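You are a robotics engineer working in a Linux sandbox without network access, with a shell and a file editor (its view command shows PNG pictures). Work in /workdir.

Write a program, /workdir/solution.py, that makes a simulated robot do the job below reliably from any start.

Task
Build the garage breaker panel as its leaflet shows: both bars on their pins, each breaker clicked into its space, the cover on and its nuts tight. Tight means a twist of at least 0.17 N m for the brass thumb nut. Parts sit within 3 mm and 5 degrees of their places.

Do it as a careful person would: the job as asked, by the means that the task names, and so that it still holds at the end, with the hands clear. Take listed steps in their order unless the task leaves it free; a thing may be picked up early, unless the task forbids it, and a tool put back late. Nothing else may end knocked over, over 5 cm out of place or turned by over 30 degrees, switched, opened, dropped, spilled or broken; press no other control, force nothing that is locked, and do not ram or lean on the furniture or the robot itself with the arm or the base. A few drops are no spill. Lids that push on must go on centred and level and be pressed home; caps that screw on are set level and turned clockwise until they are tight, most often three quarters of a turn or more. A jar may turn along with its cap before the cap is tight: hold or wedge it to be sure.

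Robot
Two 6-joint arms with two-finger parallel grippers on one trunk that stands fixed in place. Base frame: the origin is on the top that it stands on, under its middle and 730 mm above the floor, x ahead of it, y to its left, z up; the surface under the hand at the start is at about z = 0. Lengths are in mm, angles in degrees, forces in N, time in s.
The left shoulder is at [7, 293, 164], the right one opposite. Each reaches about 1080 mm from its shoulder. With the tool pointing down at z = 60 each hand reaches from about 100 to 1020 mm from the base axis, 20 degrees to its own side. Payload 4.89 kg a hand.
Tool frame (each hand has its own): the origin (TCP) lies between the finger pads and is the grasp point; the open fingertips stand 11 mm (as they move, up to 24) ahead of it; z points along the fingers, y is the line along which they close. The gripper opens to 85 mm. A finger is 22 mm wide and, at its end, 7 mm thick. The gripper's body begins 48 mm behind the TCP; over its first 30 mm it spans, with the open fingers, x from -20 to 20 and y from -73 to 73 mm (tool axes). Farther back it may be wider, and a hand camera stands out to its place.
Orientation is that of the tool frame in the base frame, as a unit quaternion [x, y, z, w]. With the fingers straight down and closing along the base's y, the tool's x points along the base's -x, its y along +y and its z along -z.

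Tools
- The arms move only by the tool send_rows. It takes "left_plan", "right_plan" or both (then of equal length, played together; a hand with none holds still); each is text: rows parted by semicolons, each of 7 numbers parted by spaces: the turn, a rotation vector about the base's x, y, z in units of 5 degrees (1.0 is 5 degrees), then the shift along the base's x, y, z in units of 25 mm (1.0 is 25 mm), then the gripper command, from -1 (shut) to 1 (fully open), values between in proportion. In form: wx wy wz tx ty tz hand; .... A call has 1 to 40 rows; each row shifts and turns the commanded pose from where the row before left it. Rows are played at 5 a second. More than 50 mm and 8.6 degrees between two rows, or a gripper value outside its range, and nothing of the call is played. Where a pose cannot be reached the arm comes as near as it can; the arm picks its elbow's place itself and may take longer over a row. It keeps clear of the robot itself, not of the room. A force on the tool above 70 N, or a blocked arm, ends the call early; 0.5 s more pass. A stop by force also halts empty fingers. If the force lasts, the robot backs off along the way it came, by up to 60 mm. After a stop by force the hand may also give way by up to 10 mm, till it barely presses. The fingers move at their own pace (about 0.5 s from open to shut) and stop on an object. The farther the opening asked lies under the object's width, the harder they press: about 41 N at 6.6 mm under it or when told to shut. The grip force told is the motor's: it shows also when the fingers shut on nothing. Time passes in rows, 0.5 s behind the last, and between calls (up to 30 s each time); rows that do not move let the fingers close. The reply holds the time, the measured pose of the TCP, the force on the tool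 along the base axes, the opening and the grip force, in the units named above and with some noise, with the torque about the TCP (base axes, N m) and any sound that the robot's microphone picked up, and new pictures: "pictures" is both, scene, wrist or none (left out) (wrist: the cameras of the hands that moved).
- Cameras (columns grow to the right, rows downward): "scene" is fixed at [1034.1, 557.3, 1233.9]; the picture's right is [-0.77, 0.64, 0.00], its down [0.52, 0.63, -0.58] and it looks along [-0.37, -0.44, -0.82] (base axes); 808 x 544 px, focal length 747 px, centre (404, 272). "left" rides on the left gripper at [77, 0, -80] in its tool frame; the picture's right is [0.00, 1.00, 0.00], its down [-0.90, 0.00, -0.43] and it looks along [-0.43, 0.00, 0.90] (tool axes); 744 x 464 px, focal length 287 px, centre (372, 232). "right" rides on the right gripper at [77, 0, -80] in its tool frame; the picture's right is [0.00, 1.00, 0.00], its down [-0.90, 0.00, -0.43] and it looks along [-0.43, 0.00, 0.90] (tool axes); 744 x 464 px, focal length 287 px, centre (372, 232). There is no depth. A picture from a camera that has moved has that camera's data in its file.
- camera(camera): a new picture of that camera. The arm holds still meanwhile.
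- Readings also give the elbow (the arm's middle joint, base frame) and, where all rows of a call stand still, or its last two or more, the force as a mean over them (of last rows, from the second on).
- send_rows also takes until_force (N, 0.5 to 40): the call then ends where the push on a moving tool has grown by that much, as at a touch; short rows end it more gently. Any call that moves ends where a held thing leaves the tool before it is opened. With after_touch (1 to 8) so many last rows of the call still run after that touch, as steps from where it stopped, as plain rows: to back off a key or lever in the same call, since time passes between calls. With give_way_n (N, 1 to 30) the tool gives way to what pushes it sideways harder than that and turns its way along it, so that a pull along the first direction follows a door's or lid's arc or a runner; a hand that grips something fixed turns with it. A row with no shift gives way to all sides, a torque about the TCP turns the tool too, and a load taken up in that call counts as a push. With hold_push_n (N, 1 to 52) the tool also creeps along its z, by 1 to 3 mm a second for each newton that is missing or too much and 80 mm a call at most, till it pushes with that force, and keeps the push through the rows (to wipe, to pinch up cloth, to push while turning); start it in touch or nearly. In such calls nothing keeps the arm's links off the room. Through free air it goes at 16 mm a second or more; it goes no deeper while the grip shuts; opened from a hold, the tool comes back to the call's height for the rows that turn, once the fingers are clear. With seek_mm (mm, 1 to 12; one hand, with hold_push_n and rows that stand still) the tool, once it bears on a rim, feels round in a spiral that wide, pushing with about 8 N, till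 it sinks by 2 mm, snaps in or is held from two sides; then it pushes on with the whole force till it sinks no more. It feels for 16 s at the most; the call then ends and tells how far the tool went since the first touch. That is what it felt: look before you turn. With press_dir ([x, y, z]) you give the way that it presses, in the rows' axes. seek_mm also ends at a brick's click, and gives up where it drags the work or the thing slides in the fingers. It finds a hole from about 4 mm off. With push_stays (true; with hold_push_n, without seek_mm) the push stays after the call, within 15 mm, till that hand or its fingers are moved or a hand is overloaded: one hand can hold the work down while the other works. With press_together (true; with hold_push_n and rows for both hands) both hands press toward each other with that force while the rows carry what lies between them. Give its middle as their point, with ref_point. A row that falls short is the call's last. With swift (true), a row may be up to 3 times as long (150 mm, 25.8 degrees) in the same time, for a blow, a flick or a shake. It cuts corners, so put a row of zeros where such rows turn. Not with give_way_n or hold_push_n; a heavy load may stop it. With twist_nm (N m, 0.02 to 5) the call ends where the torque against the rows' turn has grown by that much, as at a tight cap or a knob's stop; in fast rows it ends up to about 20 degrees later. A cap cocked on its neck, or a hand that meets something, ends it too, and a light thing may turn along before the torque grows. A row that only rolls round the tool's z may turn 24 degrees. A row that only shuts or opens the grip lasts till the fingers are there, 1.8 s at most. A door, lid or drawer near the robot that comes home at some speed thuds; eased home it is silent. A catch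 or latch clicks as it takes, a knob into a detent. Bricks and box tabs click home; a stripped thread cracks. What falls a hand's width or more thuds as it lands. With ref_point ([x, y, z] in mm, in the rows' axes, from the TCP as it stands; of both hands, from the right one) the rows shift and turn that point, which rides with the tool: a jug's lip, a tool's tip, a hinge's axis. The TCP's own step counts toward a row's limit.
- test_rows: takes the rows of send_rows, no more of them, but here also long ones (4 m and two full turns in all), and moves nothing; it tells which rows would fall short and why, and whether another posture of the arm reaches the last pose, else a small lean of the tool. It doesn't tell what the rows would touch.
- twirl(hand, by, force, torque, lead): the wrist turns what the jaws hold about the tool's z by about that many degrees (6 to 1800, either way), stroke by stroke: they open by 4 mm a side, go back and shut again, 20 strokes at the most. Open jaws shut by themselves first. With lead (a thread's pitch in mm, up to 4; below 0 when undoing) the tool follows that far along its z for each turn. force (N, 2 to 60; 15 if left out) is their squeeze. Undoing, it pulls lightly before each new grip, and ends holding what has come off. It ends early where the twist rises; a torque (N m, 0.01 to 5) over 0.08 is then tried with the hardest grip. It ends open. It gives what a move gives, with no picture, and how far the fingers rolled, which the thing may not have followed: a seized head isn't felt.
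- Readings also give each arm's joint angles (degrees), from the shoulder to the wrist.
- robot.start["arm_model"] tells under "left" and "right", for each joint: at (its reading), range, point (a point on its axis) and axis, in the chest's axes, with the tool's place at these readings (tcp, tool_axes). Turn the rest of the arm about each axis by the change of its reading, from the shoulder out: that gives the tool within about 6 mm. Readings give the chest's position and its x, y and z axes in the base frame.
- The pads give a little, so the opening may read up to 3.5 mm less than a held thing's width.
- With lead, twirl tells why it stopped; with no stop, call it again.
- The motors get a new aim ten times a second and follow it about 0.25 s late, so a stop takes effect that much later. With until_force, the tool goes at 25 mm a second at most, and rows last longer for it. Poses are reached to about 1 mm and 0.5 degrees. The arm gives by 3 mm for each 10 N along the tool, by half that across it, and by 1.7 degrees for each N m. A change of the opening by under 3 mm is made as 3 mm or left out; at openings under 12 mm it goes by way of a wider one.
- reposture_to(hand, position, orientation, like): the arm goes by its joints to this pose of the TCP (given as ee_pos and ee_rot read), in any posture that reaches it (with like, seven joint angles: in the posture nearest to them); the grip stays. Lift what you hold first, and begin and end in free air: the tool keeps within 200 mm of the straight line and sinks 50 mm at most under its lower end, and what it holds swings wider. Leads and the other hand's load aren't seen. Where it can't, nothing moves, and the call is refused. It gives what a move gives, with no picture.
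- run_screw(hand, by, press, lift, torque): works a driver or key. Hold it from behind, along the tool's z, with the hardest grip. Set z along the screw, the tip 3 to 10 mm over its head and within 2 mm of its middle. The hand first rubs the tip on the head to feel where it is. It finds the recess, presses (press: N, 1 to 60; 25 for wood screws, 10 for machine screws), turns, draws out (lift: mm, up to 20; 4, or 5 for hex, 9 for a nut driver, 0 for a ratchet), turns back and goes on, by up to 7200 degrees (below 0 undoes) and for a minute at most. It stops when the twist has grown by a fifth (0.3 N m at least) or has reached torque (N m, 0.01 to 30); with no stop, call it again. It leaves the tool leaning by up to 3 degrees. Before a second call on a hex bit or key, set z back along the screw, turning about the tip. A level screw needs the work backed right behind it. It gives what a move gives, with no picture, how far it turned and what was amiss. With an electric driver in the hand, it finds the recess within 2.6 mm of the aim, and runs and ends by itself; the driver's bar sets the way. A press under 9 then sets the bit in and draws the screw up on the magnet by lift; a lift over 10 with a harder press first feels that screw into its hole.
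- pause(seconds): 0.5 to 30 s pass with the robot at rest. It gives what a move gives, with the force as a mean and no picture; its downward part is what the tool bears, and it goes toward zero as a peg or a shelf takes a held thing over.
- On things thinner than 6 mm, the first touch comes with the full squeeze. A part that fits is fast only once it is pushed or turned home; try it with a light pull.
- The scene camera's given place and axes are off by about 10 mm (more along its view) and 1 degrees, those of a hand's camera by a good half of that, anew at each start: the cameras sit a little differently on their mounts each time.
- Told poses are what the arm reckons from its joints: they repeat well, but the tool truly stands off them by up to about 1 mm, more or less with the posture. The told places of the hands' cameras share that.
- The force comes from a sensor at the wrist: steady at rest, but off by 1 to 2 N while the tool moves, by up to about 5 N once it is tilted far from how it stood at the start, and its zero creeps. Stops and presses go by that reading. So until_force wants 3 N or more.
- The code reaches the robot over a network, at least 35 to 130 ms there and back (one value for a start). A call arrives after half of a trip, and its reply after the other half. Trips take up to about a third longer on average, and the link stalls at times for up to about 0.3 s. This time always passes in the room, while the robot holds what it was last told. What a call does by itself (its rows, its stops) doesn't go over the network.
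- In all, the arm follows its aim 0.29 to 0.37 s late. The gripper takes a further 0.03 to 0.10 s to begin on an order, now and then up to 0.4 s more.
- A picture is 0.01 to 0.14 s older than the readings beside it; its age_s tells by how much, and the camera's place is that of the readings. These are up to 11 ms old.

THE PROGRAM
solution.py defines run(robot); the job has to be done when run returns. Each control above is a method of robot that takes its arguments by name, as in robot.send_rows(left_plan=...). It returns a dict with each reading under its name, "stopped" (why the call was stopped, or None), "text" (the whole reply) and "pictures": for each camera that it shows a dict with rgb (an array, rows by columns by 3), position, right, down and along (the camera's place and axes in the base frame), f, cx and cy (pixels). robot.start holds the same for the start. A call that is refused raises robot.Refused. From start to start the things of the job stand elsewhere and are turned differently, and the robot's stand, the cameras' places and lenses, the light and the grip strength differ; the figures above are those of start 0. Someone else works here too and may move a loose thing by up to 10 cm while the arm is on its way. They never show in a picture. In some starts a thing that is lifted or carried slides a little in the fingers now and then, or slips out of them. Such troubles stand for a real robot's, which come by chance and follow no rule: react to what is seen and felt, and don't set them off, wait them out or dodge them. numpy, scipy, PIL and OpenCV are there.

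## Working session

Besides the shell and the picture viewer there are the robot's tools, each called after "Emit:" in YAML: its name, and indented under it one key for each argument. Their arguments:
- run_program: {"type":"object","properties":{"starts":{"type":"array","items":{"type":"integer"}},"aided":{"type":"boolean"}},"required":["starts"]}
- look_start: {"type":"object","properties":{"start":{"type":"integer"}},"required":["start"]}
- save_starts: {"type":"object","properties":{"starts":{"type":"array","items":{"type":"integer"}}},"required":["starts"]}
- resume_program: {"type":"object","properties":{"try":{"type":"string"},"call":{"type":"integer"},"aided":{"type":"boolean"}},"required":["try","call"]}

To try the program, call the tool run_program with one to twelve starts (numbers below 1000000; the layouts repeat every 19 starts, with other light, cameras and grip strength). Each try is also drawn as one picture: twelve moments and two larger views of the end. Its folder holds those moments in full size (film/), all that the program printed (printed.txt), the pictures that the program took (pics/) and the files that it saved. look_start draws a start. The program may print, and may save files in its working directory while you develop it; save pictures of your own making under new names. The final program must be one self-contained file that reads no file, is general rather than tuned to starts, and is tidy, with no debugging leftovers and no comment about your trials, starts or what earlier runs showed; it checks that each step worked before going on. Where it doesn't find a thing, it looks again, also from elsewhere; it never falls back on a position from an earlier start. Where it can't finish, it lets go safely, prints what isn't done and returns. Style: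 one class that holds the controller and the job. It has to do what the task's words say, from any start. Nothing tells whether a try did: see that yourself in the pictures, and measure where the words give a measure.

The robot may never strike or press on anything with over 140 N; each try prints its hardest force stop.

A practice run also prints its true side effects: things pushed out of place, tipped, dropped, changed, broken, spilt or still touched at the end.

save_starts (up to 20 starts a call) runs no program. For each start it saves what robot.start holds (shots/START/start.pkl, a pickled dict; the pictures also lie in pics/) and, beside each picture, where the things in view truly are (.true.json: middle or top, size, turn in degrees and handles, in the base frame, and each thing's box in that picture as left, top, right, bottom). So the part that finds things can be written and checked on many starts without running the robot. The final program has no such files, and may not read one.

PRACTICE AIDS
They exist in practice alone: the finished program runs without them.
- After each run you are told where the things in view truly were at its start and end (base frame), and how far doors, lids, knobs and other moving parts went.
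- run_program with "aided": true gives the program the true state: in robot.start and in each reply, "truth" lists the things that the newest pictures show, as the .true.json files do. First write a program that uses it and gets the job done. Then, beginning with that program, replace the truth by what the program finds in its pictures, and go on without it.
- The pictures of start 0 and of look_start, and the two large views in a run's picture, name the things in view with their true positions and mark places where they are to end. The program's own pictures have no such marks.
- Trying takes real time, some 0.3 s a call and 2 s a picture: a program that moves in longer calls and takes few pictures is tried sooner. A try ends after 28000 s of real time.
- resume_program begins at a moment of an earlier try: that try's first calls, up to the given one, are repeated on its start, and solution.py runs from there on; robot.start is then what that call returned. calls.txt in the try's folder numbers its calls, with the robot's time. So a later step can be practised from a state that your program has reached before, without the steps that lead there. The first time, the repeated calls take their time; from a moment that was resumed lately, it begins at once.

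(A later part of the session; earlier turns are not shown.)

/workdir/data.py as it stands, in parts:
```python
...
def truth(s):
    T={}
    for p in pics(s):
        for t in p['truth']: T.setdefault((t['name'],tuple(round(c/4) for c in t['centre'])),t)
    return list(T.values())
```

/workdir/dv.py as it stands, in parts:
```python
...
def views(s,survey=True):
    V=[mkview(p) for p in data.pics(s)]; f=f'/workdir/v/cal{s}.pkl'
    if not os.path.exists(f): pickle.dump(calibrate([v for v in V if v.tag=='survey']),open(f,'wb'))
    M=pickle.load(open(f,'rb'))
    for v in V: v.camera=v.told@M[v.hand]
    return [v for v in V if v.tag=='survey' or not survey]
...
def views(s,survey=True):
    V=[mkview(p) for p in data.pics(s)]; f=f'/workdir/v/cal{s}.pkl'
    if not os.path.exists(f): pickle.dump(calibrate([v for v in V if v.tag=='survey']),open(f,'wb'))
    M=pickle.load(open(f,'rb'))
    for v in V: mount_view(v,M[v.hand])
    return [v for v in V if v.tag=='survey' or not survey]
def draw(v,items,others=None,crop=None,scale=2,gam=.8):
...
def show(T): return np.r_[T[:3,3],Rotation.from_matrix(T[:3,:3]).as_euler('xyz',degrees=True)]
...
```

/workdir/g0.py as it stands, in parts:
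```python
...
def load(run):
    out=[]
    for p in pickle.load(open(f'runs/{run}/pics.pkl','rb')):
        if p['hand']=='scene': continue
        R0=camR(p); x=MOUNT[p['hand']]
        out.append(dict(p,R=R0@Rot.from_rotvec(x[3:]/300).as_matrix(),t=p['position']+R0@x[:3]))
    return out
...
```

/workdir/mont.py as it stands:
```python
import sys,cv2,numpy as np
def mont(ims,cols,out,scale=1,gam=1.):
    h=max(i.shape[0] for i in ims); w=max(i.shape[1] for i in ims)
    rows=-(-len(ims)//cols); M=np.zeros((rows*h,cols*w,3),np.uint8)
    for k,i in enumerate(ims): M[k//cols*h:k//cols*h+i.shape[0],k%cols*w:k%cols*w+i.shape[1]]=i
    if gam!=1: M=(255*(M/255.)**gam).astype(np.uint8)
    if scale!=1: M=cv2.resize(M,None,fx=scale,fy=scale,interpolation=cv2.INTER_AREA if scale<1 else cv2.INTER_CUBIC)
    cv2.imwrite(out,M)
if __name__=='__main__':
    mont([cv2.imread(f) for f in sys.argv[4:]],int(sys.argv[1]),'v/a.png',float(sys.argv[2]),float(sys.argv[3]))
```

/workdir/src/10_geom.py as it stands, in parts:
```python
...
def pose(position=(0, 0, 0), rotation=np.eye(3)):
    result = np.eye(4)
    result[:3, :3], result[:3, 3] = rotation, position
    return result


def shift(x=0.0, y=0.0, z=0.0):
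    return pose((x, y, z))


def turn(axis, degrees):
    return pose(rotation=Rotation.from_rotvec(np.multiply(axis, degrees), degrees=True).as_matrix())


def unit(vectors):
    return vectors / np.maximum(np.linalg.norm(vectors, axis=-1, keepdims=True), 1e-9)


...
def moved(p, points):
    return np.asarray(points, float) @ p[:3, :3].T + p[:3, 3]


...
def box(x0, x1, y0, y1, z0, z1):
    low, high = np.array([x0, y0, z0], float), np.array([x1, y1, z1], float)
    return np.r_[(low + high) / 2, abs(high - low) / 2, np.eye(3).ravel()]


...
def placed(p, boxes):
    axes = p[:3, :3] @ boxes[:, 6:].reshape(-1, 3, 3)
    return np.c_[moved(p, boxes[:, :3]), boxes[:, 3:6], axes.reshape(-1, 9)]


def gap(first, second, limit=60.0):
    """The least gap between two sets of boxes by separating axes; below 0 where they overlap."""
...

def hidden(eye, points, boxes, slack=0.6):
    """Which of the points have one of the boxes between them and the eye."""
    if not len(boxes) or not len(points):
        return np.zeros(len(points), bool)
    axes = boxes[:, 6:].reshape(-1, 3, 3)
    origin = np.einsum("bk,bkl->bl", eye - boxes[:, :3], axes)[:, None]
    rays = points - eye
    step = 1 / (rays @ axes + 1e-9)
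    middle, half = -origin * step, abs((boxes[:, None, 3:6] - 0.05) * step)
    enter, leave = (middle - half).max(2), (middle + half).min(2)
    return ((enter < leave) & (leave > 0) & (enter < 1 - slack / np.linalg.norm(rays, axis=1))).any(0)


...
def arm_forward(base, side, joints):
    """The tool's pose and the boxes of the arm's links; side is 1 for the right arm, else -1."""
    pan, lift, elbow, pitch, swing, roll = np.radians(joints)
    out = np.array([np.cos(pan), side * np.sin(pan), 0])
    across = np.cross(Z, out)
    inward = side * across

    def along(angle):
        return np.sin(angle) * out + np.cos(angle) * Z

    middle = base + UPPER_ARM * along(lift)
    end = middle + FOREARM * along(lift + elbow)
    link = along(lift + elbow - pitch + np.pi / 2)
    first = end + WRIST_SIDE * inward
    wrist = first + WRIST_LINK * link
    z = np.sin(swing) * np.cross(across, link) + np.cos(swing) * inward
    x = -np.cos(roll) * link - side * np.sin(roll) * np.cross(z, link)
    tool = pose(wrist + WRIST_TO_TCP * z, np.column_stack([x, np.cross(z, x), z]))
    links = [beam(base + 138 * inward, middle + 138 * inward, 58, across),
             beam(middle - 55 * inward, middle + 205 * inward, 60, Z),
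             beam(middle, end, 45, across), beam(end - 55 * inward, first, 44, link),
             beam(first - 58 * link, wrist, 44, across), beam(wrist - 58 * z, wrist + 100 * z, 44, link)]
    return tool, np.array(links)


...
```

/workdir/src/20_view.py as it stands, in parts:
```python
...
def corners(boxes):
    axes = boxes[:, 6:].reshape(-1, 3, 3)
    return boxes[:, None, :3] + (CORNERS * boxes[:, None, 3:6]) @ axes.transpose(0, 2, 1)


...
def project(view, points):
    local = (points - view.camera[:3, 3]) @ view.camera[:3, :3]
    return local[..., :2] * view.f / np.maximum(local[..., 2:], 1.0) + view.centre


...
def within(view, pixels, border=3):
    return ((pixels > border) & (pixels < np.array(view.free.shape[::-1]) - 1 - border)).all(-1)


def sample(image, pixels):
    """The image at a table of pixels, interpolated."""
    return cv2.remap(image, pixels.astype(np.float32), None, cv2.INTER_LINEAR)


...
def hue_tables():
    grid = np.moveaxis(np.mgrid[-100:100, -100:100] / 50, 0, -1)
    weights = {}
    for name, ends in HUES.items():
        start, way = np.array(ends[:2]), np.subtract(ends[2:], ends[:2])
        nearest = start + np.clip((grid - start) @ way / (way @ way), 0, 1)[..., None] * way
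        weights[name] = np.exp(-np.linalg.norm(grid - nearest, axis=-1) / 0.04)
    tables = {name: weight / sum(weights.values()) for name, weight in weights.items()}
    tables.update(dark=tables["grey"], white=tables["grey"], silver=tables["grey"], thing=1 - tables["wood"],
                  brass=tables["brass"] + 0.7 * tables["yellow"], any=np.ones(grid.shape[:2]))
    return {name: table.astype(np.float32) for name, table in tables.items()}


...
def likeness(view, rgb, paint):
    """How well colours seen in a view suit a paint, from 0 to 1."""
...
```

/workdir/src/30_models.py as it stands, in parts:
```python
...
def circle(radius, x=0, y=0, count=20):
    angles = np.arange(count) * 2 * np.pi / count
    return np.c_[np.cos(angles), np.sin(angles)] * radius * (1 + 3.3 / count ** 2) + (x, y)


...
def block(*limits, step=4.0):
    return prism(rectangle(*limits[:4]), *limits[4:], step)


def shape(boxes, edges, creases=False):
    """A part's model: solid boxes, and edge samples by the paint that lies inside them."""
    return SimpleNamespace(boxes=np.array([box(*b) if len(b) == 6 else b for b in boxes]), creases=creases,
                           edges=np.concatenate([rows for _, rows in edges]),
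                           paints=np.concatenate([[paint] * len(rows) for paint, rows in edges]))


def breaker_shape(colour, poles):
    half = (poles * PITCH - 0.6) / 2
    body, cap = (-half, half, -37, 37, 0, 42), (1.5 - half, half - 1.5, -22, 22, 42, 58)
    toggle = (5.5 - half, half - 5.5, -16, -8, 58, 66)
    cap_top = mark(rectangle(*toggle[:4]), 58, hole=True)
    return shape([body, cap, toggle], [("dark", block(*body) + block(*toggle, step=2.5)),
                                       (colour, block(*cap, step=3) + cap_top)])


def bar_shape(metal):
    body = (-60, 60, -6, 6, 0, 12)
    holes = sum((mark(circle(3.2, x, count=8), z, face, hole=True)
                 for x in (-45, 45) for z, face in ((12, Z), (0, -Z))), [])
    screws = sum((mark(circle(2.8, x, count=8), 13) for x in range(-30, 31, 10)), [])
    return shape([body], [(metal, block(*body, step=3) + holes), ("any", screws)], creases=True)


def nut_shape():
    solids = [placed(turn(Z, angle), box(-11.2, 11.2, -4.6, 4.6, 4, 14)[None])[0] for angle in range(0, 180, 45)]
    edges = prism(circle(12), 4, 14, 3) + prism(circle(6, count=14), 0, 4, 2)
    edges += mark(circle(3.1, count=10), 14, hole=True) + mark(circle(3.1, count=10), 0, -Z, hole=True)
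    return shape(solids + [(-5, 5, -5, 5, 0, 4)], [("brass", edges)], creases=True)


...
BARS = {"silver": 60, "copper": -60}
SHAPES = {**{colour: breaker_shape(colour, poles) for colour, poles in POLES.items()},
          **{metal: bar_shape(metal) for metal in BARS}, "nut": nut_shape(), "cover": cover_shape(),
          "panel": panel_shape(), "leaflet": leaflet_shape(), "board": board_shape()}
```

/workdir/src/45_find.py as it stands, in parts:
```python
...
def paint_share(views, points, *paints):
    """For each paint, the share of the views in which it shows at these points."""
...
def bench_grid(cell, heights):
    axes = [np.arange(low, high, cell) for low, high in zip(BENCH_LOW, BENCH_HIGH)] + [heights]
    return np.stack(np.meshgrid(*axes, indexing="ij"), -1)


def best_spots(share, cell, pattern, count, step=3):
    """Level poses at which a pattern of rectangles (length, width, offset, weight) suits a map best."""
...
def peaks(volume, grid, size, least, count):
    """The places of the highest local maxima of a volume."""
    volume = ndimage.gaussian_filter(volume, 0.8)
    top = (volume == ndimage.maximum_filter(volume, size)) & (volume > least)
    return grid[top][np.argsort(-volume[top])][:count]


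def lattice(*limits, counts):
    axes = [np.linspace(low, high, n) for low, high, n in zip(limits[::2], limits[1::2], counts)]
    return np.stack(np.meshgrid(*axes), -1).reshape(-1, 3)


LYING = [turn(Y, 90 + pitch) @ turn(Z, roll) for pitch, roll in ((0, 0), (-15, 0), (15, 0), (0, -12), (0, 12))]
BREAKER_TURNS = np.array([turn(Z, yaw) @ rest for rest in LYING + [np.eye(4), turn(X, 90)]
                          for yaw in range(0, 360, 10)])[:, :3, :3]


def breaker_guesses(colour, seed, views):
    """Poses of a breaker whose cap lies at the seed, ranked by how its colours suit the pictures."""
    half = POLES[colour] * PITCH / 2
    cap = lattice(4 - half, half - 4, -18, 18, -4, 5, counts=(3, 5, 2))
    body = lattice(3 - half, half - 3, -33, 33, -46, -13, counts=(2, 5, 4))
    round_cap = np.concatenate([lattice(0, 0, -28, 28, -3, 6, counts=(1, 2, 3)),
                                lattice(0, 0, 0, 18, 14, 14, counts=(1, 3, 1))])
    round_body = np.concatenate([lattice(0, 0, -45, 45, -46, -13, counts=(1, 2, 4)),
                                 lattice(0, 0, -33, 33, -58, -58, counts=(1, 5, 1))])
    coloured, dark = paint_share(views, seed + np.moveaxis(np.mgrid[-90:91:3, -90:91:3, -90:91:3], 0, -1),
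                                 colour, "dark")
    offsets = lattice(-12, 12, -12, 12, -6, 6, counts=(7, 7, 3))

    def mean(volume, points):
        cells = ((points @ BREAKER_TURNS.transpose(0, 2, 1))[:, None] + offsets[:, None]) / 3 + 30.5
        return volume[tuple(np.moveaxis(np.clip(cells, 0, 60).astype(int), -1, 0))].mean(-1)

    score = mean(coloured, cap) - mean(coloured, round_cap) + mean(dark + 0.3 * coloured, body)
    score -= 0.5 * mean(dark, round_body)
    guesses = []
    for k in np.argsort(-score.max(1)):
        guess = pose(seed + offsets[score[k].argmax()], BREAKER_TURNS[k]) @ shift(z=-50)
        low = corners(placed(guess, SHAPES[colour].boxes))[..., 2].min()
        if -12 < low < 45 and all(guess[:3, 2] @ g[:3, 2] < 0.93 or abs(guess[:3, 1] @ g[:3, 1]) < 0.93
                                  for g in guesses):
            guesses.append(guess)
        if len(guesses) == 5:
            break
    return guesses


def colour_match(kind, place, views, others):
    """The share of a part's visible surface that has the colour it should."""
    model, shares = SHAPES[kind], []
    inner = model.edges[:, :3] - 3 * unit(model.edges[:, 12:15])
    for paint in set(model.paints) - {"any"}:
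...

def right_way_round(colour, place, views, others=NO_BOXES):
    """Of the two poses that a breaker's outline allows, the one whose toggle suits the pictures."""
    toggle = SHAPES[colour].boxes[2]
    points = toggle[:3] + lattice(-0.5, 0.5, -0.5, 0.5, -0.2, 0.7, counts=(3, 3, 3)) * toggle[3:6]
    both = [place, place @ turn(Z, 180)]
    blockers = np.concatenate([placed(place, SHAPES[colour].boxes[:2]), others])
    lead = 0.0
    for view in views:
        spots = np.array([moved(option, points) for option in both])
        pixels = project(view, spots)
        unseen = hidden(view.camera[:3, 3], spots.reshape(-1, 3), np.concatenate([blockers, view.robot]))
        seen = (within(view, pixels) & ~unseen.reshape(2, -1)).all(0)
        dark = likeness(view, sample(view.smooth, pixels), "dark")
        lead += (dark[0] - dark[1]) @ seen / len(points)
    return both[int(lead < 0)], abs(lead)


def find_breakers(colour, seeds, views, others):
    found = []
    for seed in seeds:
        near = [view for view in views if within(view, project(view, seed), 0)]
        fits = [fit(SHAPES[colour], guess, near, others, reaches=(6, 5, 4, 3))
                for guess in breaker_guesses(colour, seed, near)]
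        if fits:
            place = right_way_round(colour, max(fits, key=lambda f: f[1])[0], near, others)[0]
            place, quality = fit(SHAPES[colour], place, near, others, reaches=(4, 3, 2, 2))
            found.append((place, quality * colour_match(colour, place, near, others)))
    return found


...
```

```bash
cd /workdir
python - <<'E'
s=open('src/10_geom.py').read()
s=s.replace("middle + 138 * inward, 58, across)","middle + 138 * inward, 42, across)")
s=s.replace('''def hidden(eye''','''def inside(points, boxes, margin=0.0):
    """Which of the points lie in one of the boxes."""
    result = np.zeros(points.shape[:-1], bool)
    for b in boxes:
        result |= (abs((points - b[:3]) @ b[6:].reshape(3, 3)) < b[3:6] + margin).all(-1)
    return result


def hidden(eye''')
open('src/10_geom.py','w').write(s)

s=open('src/30_models.py').read()
s=s.replace('''    return shape([body], [(metal, block(*body, step=3) + holes), ("any", screws)], creases=True)''',
'''    top = [row for row in block(*body, step=3) if row[2] == 12]
    rest = [row for row in block(*body, step=3) if row[2] < 12]
    return shape([body], [(metal, top + holes), ("thing", rest), ("any", screws)], creases=True)''')
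open('src/30_models.py','w').write(s)

s=open('src/45_find.py').read()
a=s.index('def find_breakers')
s=s[:a]+'''def showing(views, point):
    return [view for view in views if within(view, project(view, point), 0)]


def rated(kind, place, views, others, **options):
    """Fits a part; its rating is the share of its edges and colours that the pictures bear out."""
    place, quality = fit(SHAPES[kind], place, views, others, **options)
    return place, quality * colour_match(kind, place, views, others)


def breaker_at(colour, seed, views, others):
    fits = [rated(colour, guess, views, others, reaches=(6, 5, 4, 3)) for guess in breaker_guesses(colour, seed, views)]
    if not fits:
        return pose(seed), 0.0
    place = right_way_round(colour, max(fits, key=lambda f: f[1])[0], views, others)[0]
    return rated(colour, place, views, others, reaches=(4, 3, 2, 2))


NUT_TURNS = [np.eye(4), turn(X, 180)] + [turn(Z, yaw) @ turn(X, tilt) for tilt in (35, 90) for yaw in range(0, 360, 45)]


def nut_at(seed, views, others):
    guesses = [pose(seed) @ rest @ shift(z=-9) for rest in NUT_TURNS]
    return max((rated("nut", g, views, others, reaches=(5, 4, 3, 2, 2)) for g in guesses), key=lambda f: f[1])


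def bar_at(metal, spot, views, others):
    guesses = [spot @ turn(X, roll) @ shift(z=-6) for roll in (0, 90, 180, 270)]
    return max((rated(metal, g, views, others) for g in guesses), key=lambda f: f[1])


def find_parts(kind, count, views, others, region):
    """Up to count parts of a kind, as pose and rating, at points for which region holds."""
    if kind in BARS:
        fits = []
        for height in (11, 30):
            grid = bench_grid(3.0, [height])[:, :, 0]
            share = paint_share(views, grid, kind)[0] * region(grid)
            spots = [shift(z=height - 5) @ s for s in best_spots(share, 3.0, [(120, 12, 0, 1), (140, 36, 0, -1)], 2)]
            fits += [bar_at(kind, spot, showing(views, spot[:3, 3]), others) for spot in spots]
    else:
        grid = bench_grid(4.0, np.arange(6, 90, 5.0))
        wanted = region(grid)
        share, dark = np.zeros((2, *wanted.shape), np.float32)
        share[wanted], dark[wanted] = paint_share(views, grid[wanted], "brass" if kind == "nut" else kind, "dark")
        if kind != "nut":
            share *= ndimage.maximum_filter(ndimage.uniform_filter(dark, 3), 11)
        seeds = peaks(share, grid, (7, 7, 9), 0.3, 2 * count + 2)
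        fits = [nut_at(seed, showing(views, seed), others) if kind == "nut"
                else breaker_at(kind, seed, showing(views, seed), others) for seed in seeds]
    found = []
    for place, rating in sorted(fits, key=lambda f: -f[1]):
        solid = placed(place, SHAPES[kind].boxes)
        if all(gap(solid, placed(p, SHAPES[kind].boxes)) > -5 for p, _ in found):
            found.append((place, rating))
    return found
'''
open('src/45_find.py','w').write(s)
E
cat >> dv.py <<'E'
NAMES={'white':'white','green':'green','blue':'blue','red':'red','yellow':'yellow','silver':'neutral','copper':'ground','nut':'brass'}
COUNT={'silver':1,'copper':1,'white':1,'green':1,'blue':4,'red':3,'yellow':1,'nut':4}
def centre(kind,T): return moved(T,(0,0,7 if kind=='nut' else 6.5 if kind in BARS else 33))
E
cat > /tmp/t.py <<'E'
from dv import *
import sys
W=pickle.load(open('v/fixed.pkl','rb'))
for s in range(int(sys.argv[1]),19,2):
    V=views(s); tr=data.truth(s); w=W[s]; t0=time.time()
    O=np.concatenate([placed(w[k],SHAPES[k].boxes) for k in ('panel','cover','leaflet')])
    keep=np.concatenate([placed(w['panel'],box(-150,150,-85,85,-20,100)[None]),placed(w['cover'],box(-150,150,-85,85,-30,100)[None]),placed(w['leaflet'],box(-212,212,0,300,0,300)[None])])
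    area=placed(w['board'],box(-520,520,-290,290,-5,200)[None])
    region=lambda g: inside(g,area)&~inside(g,keep,4)
    out=[]; R={}
    for kind,n in COUNT.items():
        F=find_parts(kind,n,V,O,region); R[kind]=F
        TT=np.array([t['centre'] for t in tr if t['name'].startswith(NAMES[kind])])
        out.append(kind[:3]+' '+' '.join(('|' if k==n else '')+'%.2f/%.0f'%(q,np.linalg.norm(TT-centre(kind,T),axis=1).min()) for k,(T,q) in enumerate(F[:n+1])))
    print(s,round(time.time()-t0),'; '.join(out),flush=True); pickle.dump(R,open(f'v/parts{s}.pkl','wb'))
E
(OMP_NUM_THREADS=1 OPENBLAS_NUM_THREADS=1 python - 0 < /tmp/t.py > /tmp/o0 2>&1 & OMP_NUM_THREADS=1 OPENBLAS_NUM_THREADS=1 python - 1 < /tmp/t.py > /tmp/o1 2>&1; wait); sort -n /tmp/o0 /tmp/o1
```

```text
0 28 sil 0.69/692 |0.56/377; cop 0.37/1; whi 0.43/1 |0.01/140; gre 0.39/1; blu 0.50/1 0.48/1 0.41/1 0.39/1; red 0.42/1 0.40/0 0.39/1; yel 0.31/2; nut 0.50/1 0.50/75 0.49/46 0.46/1 |0.20/478
1 30 sil 0.86/422 |0.24/2; cop 0.39/2; whi 0.53/1 |0.06/218; gre 0.42/1; blu 0.51/1 0.46/1 0.45/1 0.33/1; red 0.42/1 0.38/1 0.24/1; yel 0.24/1; nut 0.53/1 0.49/305 0.48/142 0.31/1 |0.18/371
2 30 sil 0.41/468 |0.25/2; cop 0.31/2; whi 0.50/1 |0.05/369; gre 0.34/1; blu 0.40/1 0.39/1 0.36/1 0.33/1; red 0.34/1 0.29/1 0.28/0; yel 0.21/1; nut 0.51/57 0.48/1 0.40/1 0.19/473 |0.19/112
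3 31 sil 0.72/328 |0.40/693; cop 0.40/1; whi 0.07/13 |0.04/279; gre 0.12/65 |0.11/2; blu 0.58/0 0.56/1 0.52/1 0.43/0; red 0.47/1 0.44/1 0.39/1; yel 0.38/1; nut 0.56/164 0.55/122 0.54/1 0.50/0 |0.21/158
4 33 sil 0.58/725 |0.39/461; cop 0.38/2; whi 0.47/0 |0.06/230; gre 0.42/1; blu 0.52/0 0.45/1 0.41/1 0.10/21; red 0.49/1 0.47/0 0.40/0; yel 0.30/1; nut 0.56/71 0.51/1 0.51/1 0.50/133 |0.19/431
5 30 sil 0.72/690 |0.70/721; cop 0.30/2; whi 0.41/1 |0.00/128; gre 0.35/0; blu 0.47/1 0.43/1 0.34/1 0.22/1 |0.03/101; red 0.47/1 0.29/1 0.25/1; yel 0.24/1; nut 0.55/58 0.47/0 0.46/235 0.20/1 |0.17/494
6 29 sil 0.75/694 |0.22/1; cop 0.38/2; whi 0.57/1 |0.01/543; gre 0.53/1; blu 0.64/1 0.58/1 0.54/1 0.48/1; red 0.60/1 0.50/1 0.36/1; yel 0.28/0; nut 0.63/140 0.56/110 0.56/1 0.53/5 |0.20/466
7 34 sil 0.53/726 |0.23/887; cop 0.39/2; whi 0.06/26 |0.06/96; gre 0.39/1; blu 0.52/1 0.50/0 0.41/0 0.30/1 |0.03/53; red 0.32/1 0.29/1 0.25/1; yel 0.14/1; nut 0.52/47 0.52/1 0.40/84 0.19/1 |0.04/166
8 29 sil 0.67/173 |0.58/727; cop 0.36/1; whi 0.33/1 |0.02/198; gre 0.08/8; blu 0.56/0 0.49/1 0.46/0 0.45/1; red 0.35/1 0.34/1 0.26/1; yel 0.19/1; nut 0.56/0 0.53/102 0.47/0 0.34/85 |0.11/376
9 26 sil 0.36/650 |0.18/2; cop 0.26/2; whi 0.30/1; gre 0.34/2; blu 0.35/1 0.34/1 0.33/1 0.30/1; red 0.33/1 0.31/1 0.15/1; yel 0.24/1; nut 0.53/1 0.51/1 0.51/74 0.51/73 |0.16/532
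10 25 sil 0.45/694 |0.18/1; cop 0.30/1; whi 0.35/1 |0.09/273; gre 0.35/1; blu 0.57/1 0.51/1 0.50/1 0.44/1; red 0.40/1 0.39/1 0.33/1; yel 0.28/1; nut 0.59/1 0.58/115 0.57/1 0.43/134 |0.18/251
11 25 sil 0.58/718 |0.22/3; cop 0.49/1; whi 0.56/2 |0.01/147; gre 0.51/2; blu 0.58/1 0.57/2 0.53/1 0.46/1; red 0.55/1 0.49/2 0.43/1; yel 0.45/2; nut 0.60/79 0.55/181 0.54/1 0.50/4 |0.16/355
12 24 sil 0.69/722 |0.27/2; cop 0.38/1; whi 0.60/1 |0.01/326; gre 0.45/1; blu 0.57/1 0.55/2 0.51/0 0.44/0; red 0.52/1 0.50/0 0.48/1; yel 0.46/1; nut 0.55/0 0.54/84 0.52/55 0.24/1 |0.18/366
13 25 sil 0.34/694 |0.19/0; cop 0.41/2; whi 0.12/20 |0.03/299; gre 0.52/0; blu 0.58/1 0.53/1 0.47/1 0.32/1; red 0.46/1 0.43/1 0.36/1; yel 0.32/1; nut 0.55/105 0.54/1 0.53/1 0.47/125 |0.22/370
14 29 sil 0.73/699 |0.24/1; cop 0.40/1; whi 0.46/1 |0.07/192; gre 0.49/1; blu 0.59/1 0.57/1 0.55/1 0.55/1; red 0.44/1 0.43/1 0.38/1; yel 0.40/1; nut 0.56/184 0.54/1 0.54/1 0.54/68 |0.24/111
15 24 sil 0.53/436 |0.21/3; cop 0.38/2; whi 0.33/1 |0.02/268; gre 0.35/1; blu 0.49/0 0.49/1 0.38/1 0.36/2; red 0.39/1 0.25/1 0.24/2; yel 0.21/1; nut 0.51/129 0.48/1 0.45/1 0.36/124 |0.10/325
16 26 sil 0.52/722 |0.35/696; cop 0.40/1; whi 0.55/0 |0.03/84; gre 0.44/0; blu 0.59/1 0.51/1 0.42/1 0.32/1; red 0.47/0 0.46/1 0.44/1; yel 0.36/1; nut 0.49/95 0.48/1 0.48/75 0.46/2 |0.15/339
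17 27 sil 0.78/695 |0.18/2; cop 0.37/2; whi 0.42/1 |0.01/305; gre 0.47/1; blu 0.50/1 0.49/1 0.46/1 0.40/1 |0.06/59; red 0.45/1 0.42/1 0.34/1; yel 0.29/1; nut 0.59/1 0.58/91 0.57/76 0.49/1 |0.20/419
18 25 sil 0.47/728 |0.18/2; cop 0.33/1; whi 0.38/0 |0.04/448; gre 0.35/0; blu 0.51/1 0.48/0 0.47/0 0.12/16; red 0.36/1 0.29/1 0.23/1; yel 0.35/1; nut 0.55/5 0.48/1 0.46/86 0.40/274 |0.17/141
```

```bash
cd /workdir && cat > /tmp/t.py <<'E'
from dv import *
ims=[]
for s,kind,k in ((3,'white',0),(3,'green',0),(4,'blue',3),(7,'white',0),(8,'green',0),(13,'white',0),(18,'blue',3),(7,'yellow',0)):
    V=views(s); R=pickle.load(open(f'v/parts{s}.pkl','rb')); T,q=R[kind][k]
    tr=[t for t in data.truth(s) if t['name'].startswith(kind)]; t=min(tr,key=lambda t:np.linalg.norm(t['centre']-centre(kind,T)))
    print(s,kind,show(T),t['centre'],t['yaw'],t['tilt'])
    c=np.array(t['centre']); S=[v for v in showing(V,c) if v.free[tuple(project(v,c)[::-1].astype(int))]]
    S=sorted(S,key=lambda v:np.linalg.norm(v.camera[:3,3]-c))[:3]
    ims+=[draw(v,[(SHAPES[kind],T)],crop=(c,110),scale=2.2) for v in S]
mont(ims,6,'v/a.png',1)
E
python - < /tmp/t.py
```

```text
3 white [ 683.81 -235.46   63.36  106.53   47.11  -71.68] [647.0, -238.0, 45.0] 89.0 0
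3 green [ 544.32 -262.47   10.12  -21.52  -86.43  -60.82] [535.0, -174.0, 45.0] 89.0 0
4 blue [ 538.22 -175.14   47.03   11.1   -71.51  170.56] [586.0, -173.0, 45.0] 1.0 0
7 white [ 676.72 -243.38   73.73  126.64   80.73  -50.8 ] [643.0, -251.0, 45.0] 90.0 0
8 green [ 543.17 -153.15   42.05  -74.57   73.7   111.22] [511.0, -165.0, 45.0] 89.0 0
13 white [ 639.69 -211.01   44.83  -10.71  -60.1   104.89] [643.0, -251.0, 45.0] 90.0 0
18 blue [ 507.55 -298.23   32.88    3.    -55.76 -164.79] [547.0, -284.0, 45.0] -163.0 0
7 yellow [ 646.13 -455.99    8.84   -5.97  -73.99  -90.51] [650.0, -425.0, 18.0] -90.0 76
```

View /workdir/v/a.png

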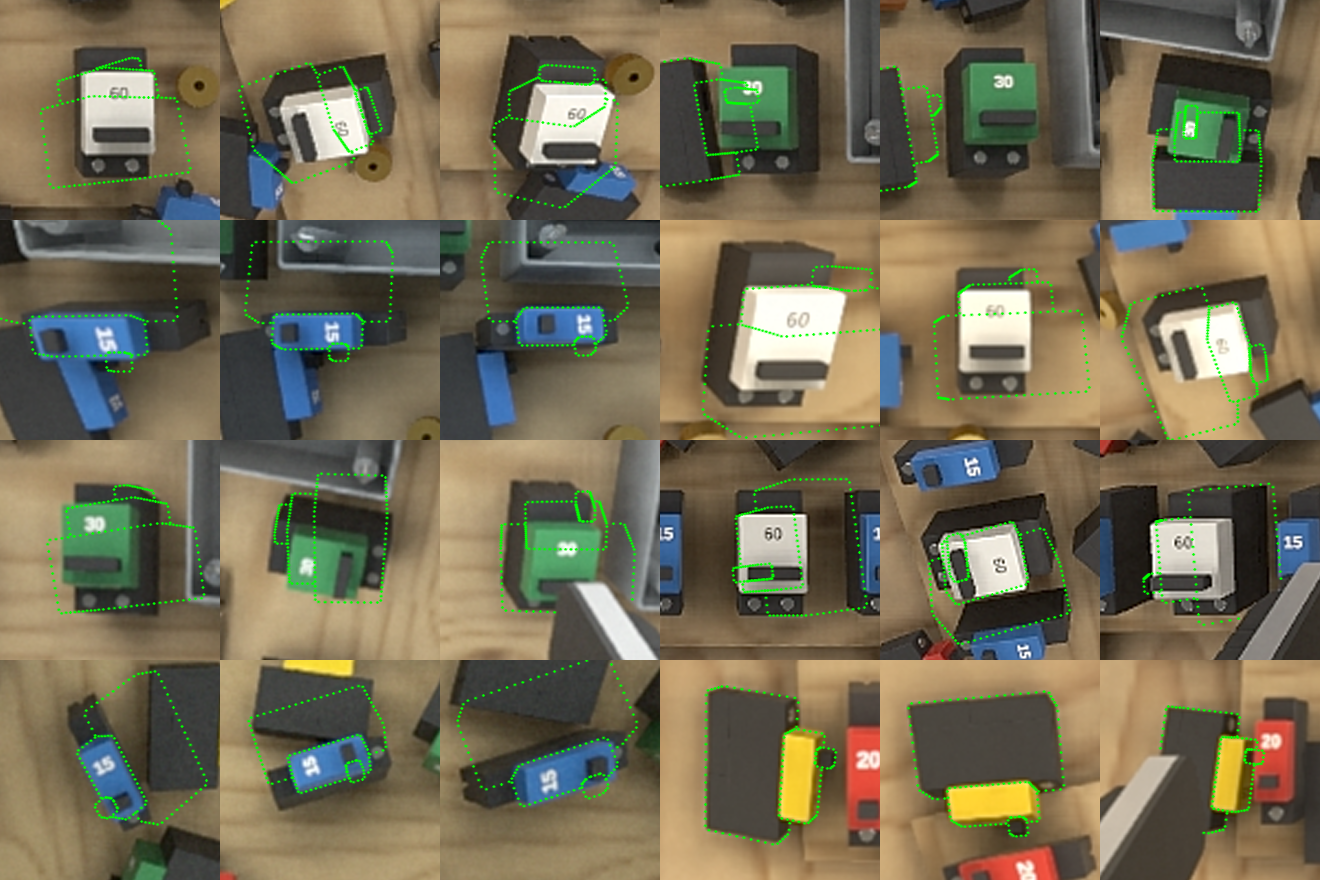

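```bash
cd /workdir && python - <<'E'
s=open('src/30_models.py').read()
s=s.replace('''def shape(boxes, edges, creases=False):
    """A part's model: solid boxes, and edge samples by the paint that lies inside them."""
    return SimpleNamespace(boxes=np.array([box(*b) if len(b) == 6 else b for b in boxes]), creases=creases,
                           edges=np.concatenate([rows for _, rows in edges]),
                           paints=np.concatenate([[paint] * len(rows) for paint, rows in edges]))
''','''def lattice(*limits, counts):
    axes = [np.linspace(low, high, n) for low, high, n in zip(limits[::2], limits[1::2], counts)]
    return np.stack(np.meshgrid(*axes), -1).reshape(-1, 3)


def faces(limits, step):
    """Points on a block's faces, each with its normal."""
    rows, spans = [], np.reshape(limits, (3, 2)).astype(float)
    for axis, end in itertools.product(range(3), range(2)):
        within_face = spans + (2.5, -2.5)
        within_face[axis] = spans[axis, end]
        points = lattice(*within_face.ravel(), counts=1 + np.ceil(np.diff(within_face)[:, 0] / step).astype(int))
        rows += [np.r_[point, np.eye(3)[axis] * (2 * end - 1)] for point in points]
    return np.array(rows)


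def shape(boxes, edges, skin=(), creases=False):
    """A part's model: solid boxes, edge samples by the paint inside them, surface points by their paint."""
    boxes = np.array([box(*b) if len(b) == 6 else b for b in boxes])
    return SimpleNamespace(boxes=boxes, creases=creases, edges=np.concatenate([rows for _, rows in edges]),
                           paints=np.concatenate([[paint] * len(rows) for paint, rows in edges]),
                           skin={paint: rows[~inside(rows[:, :3] + 0.5 * rows[:, 3:], boxes)] for paint, rows in skin})
''')
s=s.replace('''                                       (colour, block(*cap, step=3) + cap_top)])''','''                                       (colour, block(*cap, step=3) + cap_top)],
                 [("dark", faces(body, 12)), (colour, faces(cap, 7))])''')
s=s.replace('''    top = [row for row in block(*body, step=3) if row[2] == 12]
    rest = [row for row in block(*body, step=3) if row[2] < 12]
    return shape([body], [(metal, top + holes), ("thing", rest), ("any", screws)], creases=True)''','''    top = [row for row in block(*body, step=3) if row[2] == 12]
    rest = [row for row in block(*body, step=3) if row[2] < 12]
    return shape([body], [(metal, top + holes), ("any", rest + screws)], [(metal, faces(body, 7))], creases=True)''')
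s=s.replace('''    return shape(solids + [(-5, 5, -5, 5, 0, 4)], [("brass", edges)], creases=True)''','''    skin = [(x * r, y * r, z, *normal) for x, y in circle(1, count=10)
            for r, z, normal in ((8, 14, Z), (9, 4, -Z), (12, 9, (x, y, 0)))]
    return shape(solids + [(-5, 5, -5, 5, 0, 4)], [("brass", edges)], [("brass", np.array(skin))], creases=True)''')
open('src/30_models.py','w').write(s)

s=open('src/20_view.py').read()
s=s.replace('''                  brass=tables["brass"] + 0.7 * tables["yellow"], any=np.ones(grid.shape[:2]))''','''                  brass=tables["brass"] + 0.7 * tables["yellow"], yellow=tables["yellow"] + 0.7 * tables["brass"],
                  any=np.ones(grid.shape[:2]))''')
open('src/20_view.py','w').write(s)

s=open('src/45_find.py').read()
a=s.index('def lattice'); b=s.index('def right_way_round')
s=s[:a]+'''LYING = [turn(Y, 90 + pitch) @ turn(Z, roll) for pitch, roll in ((0, 0), (-15, 0), (15, 0), (0, -12), (0, 12))]
YAWS = np.array([turn(Z, yaw) for yaw in range(0, 360, 10)])


def lowest(kind, place):
    return corners(placed(place, SHAPES[kind].boxes))[..., 2].min()


def breaker_guesses(colour, seed, views):
    """Poses of a lying, upright or upended breaker with its cap near the seed whose top suits the pictures."""
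    volumes = paint_share(views, seed + np.moveaxis(np.mgrid[-90:91:3, -90:91:3, -90:91:3], 0, -1), colour, "dark")
    offsets = lattice(-12, 12, -12, 12, 0, 0, counts=(7, 7, 1))

    def mean(volume, points):
        cells = ((points @ YAWS[:, :3, :3].transpose(0, 2, 1))[:, None] + offsets[:, None]) / 3 + 30.5
        return volume[tuple(np.moveaxis(np.clip(cells, 0, 60).astype(int), -1, 0))].mean(-1)

    guesses = []
    for rests, count in ((LYING, 4), ([np.eye(4)], 1), ([turn(X, 90)], 1)):
        ranked = []
        for rest in (r @ shift(z=-50) for r in rests):
            for rise in {0.0} | {level - seed[2] - lowest(colour, rest) for level in (0, BOARD)}:
                if abs(rise) > 25:
                    continue
                place, score = shift(z=rise) @ rest, 0
                for volume, paint, weight in zip(volumes, (colour, "dark"), (0.8, 0.4)):
                    skin = SHAPES[colour].skin[paint]
                    top = moved(place, skin[skin[:, 3:] @ place[2, :3] > 0.7, :3])
                    low, high = top.min(0) - 7, top.max(0) + 7
                    rim = lattice(low[0], high[0], low[1], high[1], *[top[:, 2].mean()] * 2, counts=(5, 5, 1))
                    rim = rim[((rim <= low) | (rim >= high))[:, :2].any(1)]
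                    score = score + mean(volume, top) - weight * mean(volume, rim)
                ranked += [(row.max(), pose(seed + offsets[row.argmax()]) @ yaw @ place) for row, yaw in zip(score, YAWS)]
        chosen = []
        for _, guess in sorted(ranked, key=lambda r: -r[0]):
            if len(chosen) < count and all(guess[:3, 2] @ g[:3, 2] < 0.95 or abs(guess[:3, 1] @ g[:3, 1]) < 0.95
                                           for g in chosen):
                chosen.append(guess)
        guesses += chosen
    return guesses


def colour_match(kind, place, views, others):
    """The share of a part's visible surface that has the colour it should. A bar's sides mirror the bench."""
    blockers, shares = np.concatenate([placed(place, SHAPES[kind].boxes), others]), []
    for paint, skin in SHAPES[kind].skin.items():
        points, normals, values = moved(place, skin[:, :3]), skin[:, 3:] @ place[:3, :3].T, [0.0] * 4
        for view in views:
            eye = view.camera[:3, 3]
            facing = ((unit(eye - points) * normals).sum(1) > 0.3) & ((normals[:, 2] > 0.6) | (kind not in BARS))
            shown = points[facing & within(view, project(view, points))]
            shown = shown[~hidden(eye, shown, np.concatenate([blockers, view.robot]), 1.5)]
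            if len(shown):
                values += list(likeness(view, sample(view.smooth, project(view, shown)[None])[0], paint))
        shares.append(np.mean(values))
    return min(shares, default=1.0)


'''+s[b:]
open('src/45_find.py','w').write(s)
E
cat > /tmp/p.py <<'E'
from dv import *
import sys
W=pickle.load(open('v/fixed.pkl','rb'))
for s in range(int(sys.argv[1]),19,2):
    V=views(s); tr=data.truth(s); w=W[s]; t0=time.time()
    O=np.concatenate([placed(w[k],SHAPES[k].boxes) for k in ('panel','cover','leaflet')])
    keep=np.concatenate([placed(w['panel'],box(-150,150,-85,85,-20,100)[None]),placed(w['cover'],box(-150,150,-85,85,-30,100)[None]),placed(w['leaflet'],box(-212,212,0,300,0,300)[None])])
    area=placed(w['board'],box(-490,490,-270,270,-5,200)[None])
    region=lambda g: inside(g,area)&~inside(g,keep,4)
    out=[]; R={}
    for kind,n in COUNT.items():
        F=find_parts(kind,n,V,O,region); R[kind]=F
        TT=np.array([t['centre'] for t in tr if t['name'].startswith(NAMES[kind])])
        out.append(kind[:3]+' '+' '.join(('|' if k==n else '')+'%.2f/%.0f'%(q,np.linalg.norm(TT-centre(kind,T),axis=1).min()) for k,(T,q) in enumerate(F[:n+1])))
    print(s,round(time.time()-t0),'; '.join(out),flush=True); pickle.dump(R,open(f'v/parts{s}.pkl','wb'))
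E
cat > par.sh <<'E'
#!/bin/bash
export OMP_NUM_THREADS=1 OPENBLAS_NUM_THREADS=1
python - 0 "${@:2}" < $1 > /tmp/o0 2>&1 &
python - 1 "${@:2}" < $1 > /tmp/o1 2>&1; wait; sort -s -n /tmp/o0 /tmp/o1
E
chmod +x par.sh; ./par.sh /tmp/p.py
```

```text
0 25 sil 0.56/697 |0.41/1; cop 0.33/1; whi 0.52/1 |0.01/139; gre 0.46/1; blu 0.50/1 0.49/1 0.42/1 0.40/1; red 0.50/1 0.46/0 0.43/1; yel 0.41/2; nut 0.49/1 0.49/75 0.48/46 0.45/1 |0.19/478
1 26 sil 0.40/3 |0.28/414; cop 0.34/2; whi 0.49/1 |0.07/229; gre 0.42/1; blu 0.52/1 0.49/1 0.48/1 0.32/1; red 0.49/1 0.42/1 0.20/1; yel 0.37/1; nut 0.50/1 0.48/304 0.45/142 0.33/1 |0.16/371
2 26 sil 0.38/247 |0.35/2; cop 0.27/1; whi 0.53/1 |0.06/369; gre 0.41/1; blu 0.47/1 0.43/1 0.40/1 0.37/1; red 0.39/1 0.38/0 0.32/1; yel 0.31/1 |0.04/437; nut 0.49/57 0.47/1 0.39/1 0.23/112 |0.19/474
3 27 sil 0.65/697 |0.45/1; cop 0.36/1; whi 0.45/1 |0.07/277; gre 0.46/0 |0.13/65; blu 0.59/0 0.57/1 0.53/1 0.43/0; red 0.55/1 0.51/1 0.46/1; yel 0.42/1 |0.04/153; nut 0.54/122 0.54/164 0.53/1 0.48/0 |0.20/158
4 26 sil 0.37/1 |0.17/453; cop 0.35/2; whi 0.53/0 |0.03/218; gre 0.42/1; blu 0.58/0 0.50/1 0.41/1 0.40/1; red 0.50/1 0.50/0 0.48/0; yel 0.39/1; nut 0.54/71 0.50/1 0.49/133 0.49/1 |0.18/409
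5 23 sil 0.44/721 |0.39/1; cop 0.27/2; whi 0.49/1 |0.01/105; gre 0.35/0; blu 0.49/1 0.45/1 0.38/1 0.30/1 |0.04/100; red 0.46/1 0.38/1 0.37/1; yel 0.36/1; nut 0.53/58 0.46/1 0.45/235 0.27/3 |0.16/491
6 21 sil 0.68/692 |0.42/1; cop 0.34/1 |0.15/37; whi 0.53/1 |0.02/534; gre 0.52/1; blu 0.62/1 0.58/1 0.53/1 0.46/1; red 0.62/1 0.53/1 0.37/1; yel 0.40/0 |0.04/434; nut 0.58/140 0.55/110 0.53/1 0.50/5 |0.18/466
7 25 sil 0.62/726 |0.34/0; cop 0.35/2; whi 0.41/0 |0.07/448; gre 0.46/1; blu 0.56/1 0.56/0 0.39/0 0.30/1 |0.04/64; red 0.42/1 0.40/1 0.31/1 |0.08/73; yel 0.13/1; nut 0.51/47 0.50/1 0.40/84 0.19/1 |0.05/165
8 26 sil 0.52/707 |0.41/1; cop 0.33/1; whi 0.33/1 |0.04/63; gre 0.39/1; blu 0.58/0 0.55/1 0.51/0 0.48/1; red 0.39/1 0.39/1 0.30/1; yel 0.31/1 |0.04/548; nut 0.55/0 0.53/102 0.45/0 0.34/85 |0.12/376
9 24 sil 0.52/651 |0.31/2; cop 0.21/2; whi 0.35/1; gre 0.41/2; blu 0.39/1 0.39/1 0.38/1 0.29/1; red 0.38/1 0.38/1 0.21/1; yel 0.31/1; nut 0.51/1 0.50/1 0.49/73 0.49/74 |0.15/532
10 24 sil 0.42/694 |0.32/2; cop 0.29/2; whi 0.38/1 |0.16/257; gre 0.40/1; blu 0.60/1 0.54/1 0.51/1 0.48/1; red 0.46/1 0.45/1 0.40/1; yel 0.37/1; nut 0.57/1 0.56/1 0.56/115 0.41/134 |0.19/250
11 25 sil 0.66/709 |0.47/2; cop 0.44/1; whi 0.56/2 |0.01/146; gre 0.52/2; blu 0.58/2 0.58/1 0.53/1 0.48/1; red 0.57/1 0.52/2 0.36/1; yel 0.53/2 |0.04/601; nut 0.59/79 0.53/1 0.53/181 0.49/4 |0.16/355
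12 23 sil 0.68/722 |0.45/0; cop 0.35/1; whi 0.59/1 |0.01/326; gre 0.50/1; blu 0.59/1 0.54/2 0.54/0 0.44/0; red 0.54/1 0.51/0 0.50/1; yel 0.50/1; nut 0.53/0 0.53/84 0.50/56 0.23/2 |0.16/366
13 25 sil 0.38/1 |0.20/700; cop 0.37/1; whi 0.53/1 |0.02/302; gre 0.55/0; blu 0.59/1 0.55/1 0.46/1 0.35/1; red 0.50/1 0.44/1 0.44/1; yel 0.41/1 |0.04/503; nut 0.54/105 0.52/1 0.51/1 0.45/125 |0.22/368
14 28 sil 0.43/1 |0.40/699; cop 0.36/1; whi 0.53/1 |0.07/171; gre 0.47/1; blu 0.61/1 0.57/1 0.55/1 0.55/1; red 0.48/1 0.45/1 0.41/1; yel 0.43/1; nut 0.55/183 0.53/1 0.53/68 0.52/1 |0.23/111
15 24 sil 0.61/726 |0.41/1; cop 0.34/2; whi 0.40/1 |0.04/271; gre 0.36/1; blu 0.53/1 0.49/0 0.45/2 0.40/1; red 0.42/1 0.35/1 0.33/2; yel 0.31/1 |0.03/462; nut 0.49/129 0.47/1 0.44/1 0.36/124 |0.12/325
16 24 sil 0.51/1 |0.44/695; cop 0.34/1; whi 0.53/0 |0.05/103; gre 0.52/0; blu 0.58/1 0.51/1 0.41/1 0.34/1; red 0.51/1 0.50/0 0.48/1; yel 0.41/1; nut 0.48/95 0.47/1 0.46/75 0.44/2 |0.14/339
17 26 sil 0.33/2 |0.19/699; cop 0.35/2 |0.15/34; whi 0.50/1 |0.01/313; gre 0.48/1; blu 0.56/1 0.55/1 0.48/1 0.38/1 |0.07/58; red 0.52/1 0.42/1 0.35/1; yel 0.41/1; nut 0.58/1 0.55/76 0.54/91 0.50/1 |0.19/419
18 23 sil 0.34/1 |0.20/808; cop 0.30/1; whi 0.44/0 |0.08/453; gre 0.44/0; blu 0.51/1 0.51/0 0.50/0 0.32/1; red 0.42/1 0.32/1 0.27/1; yel 0.39/1; nut 0.53/5 0.47/1 0.43/86 0.38/274 |0.15/141
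```

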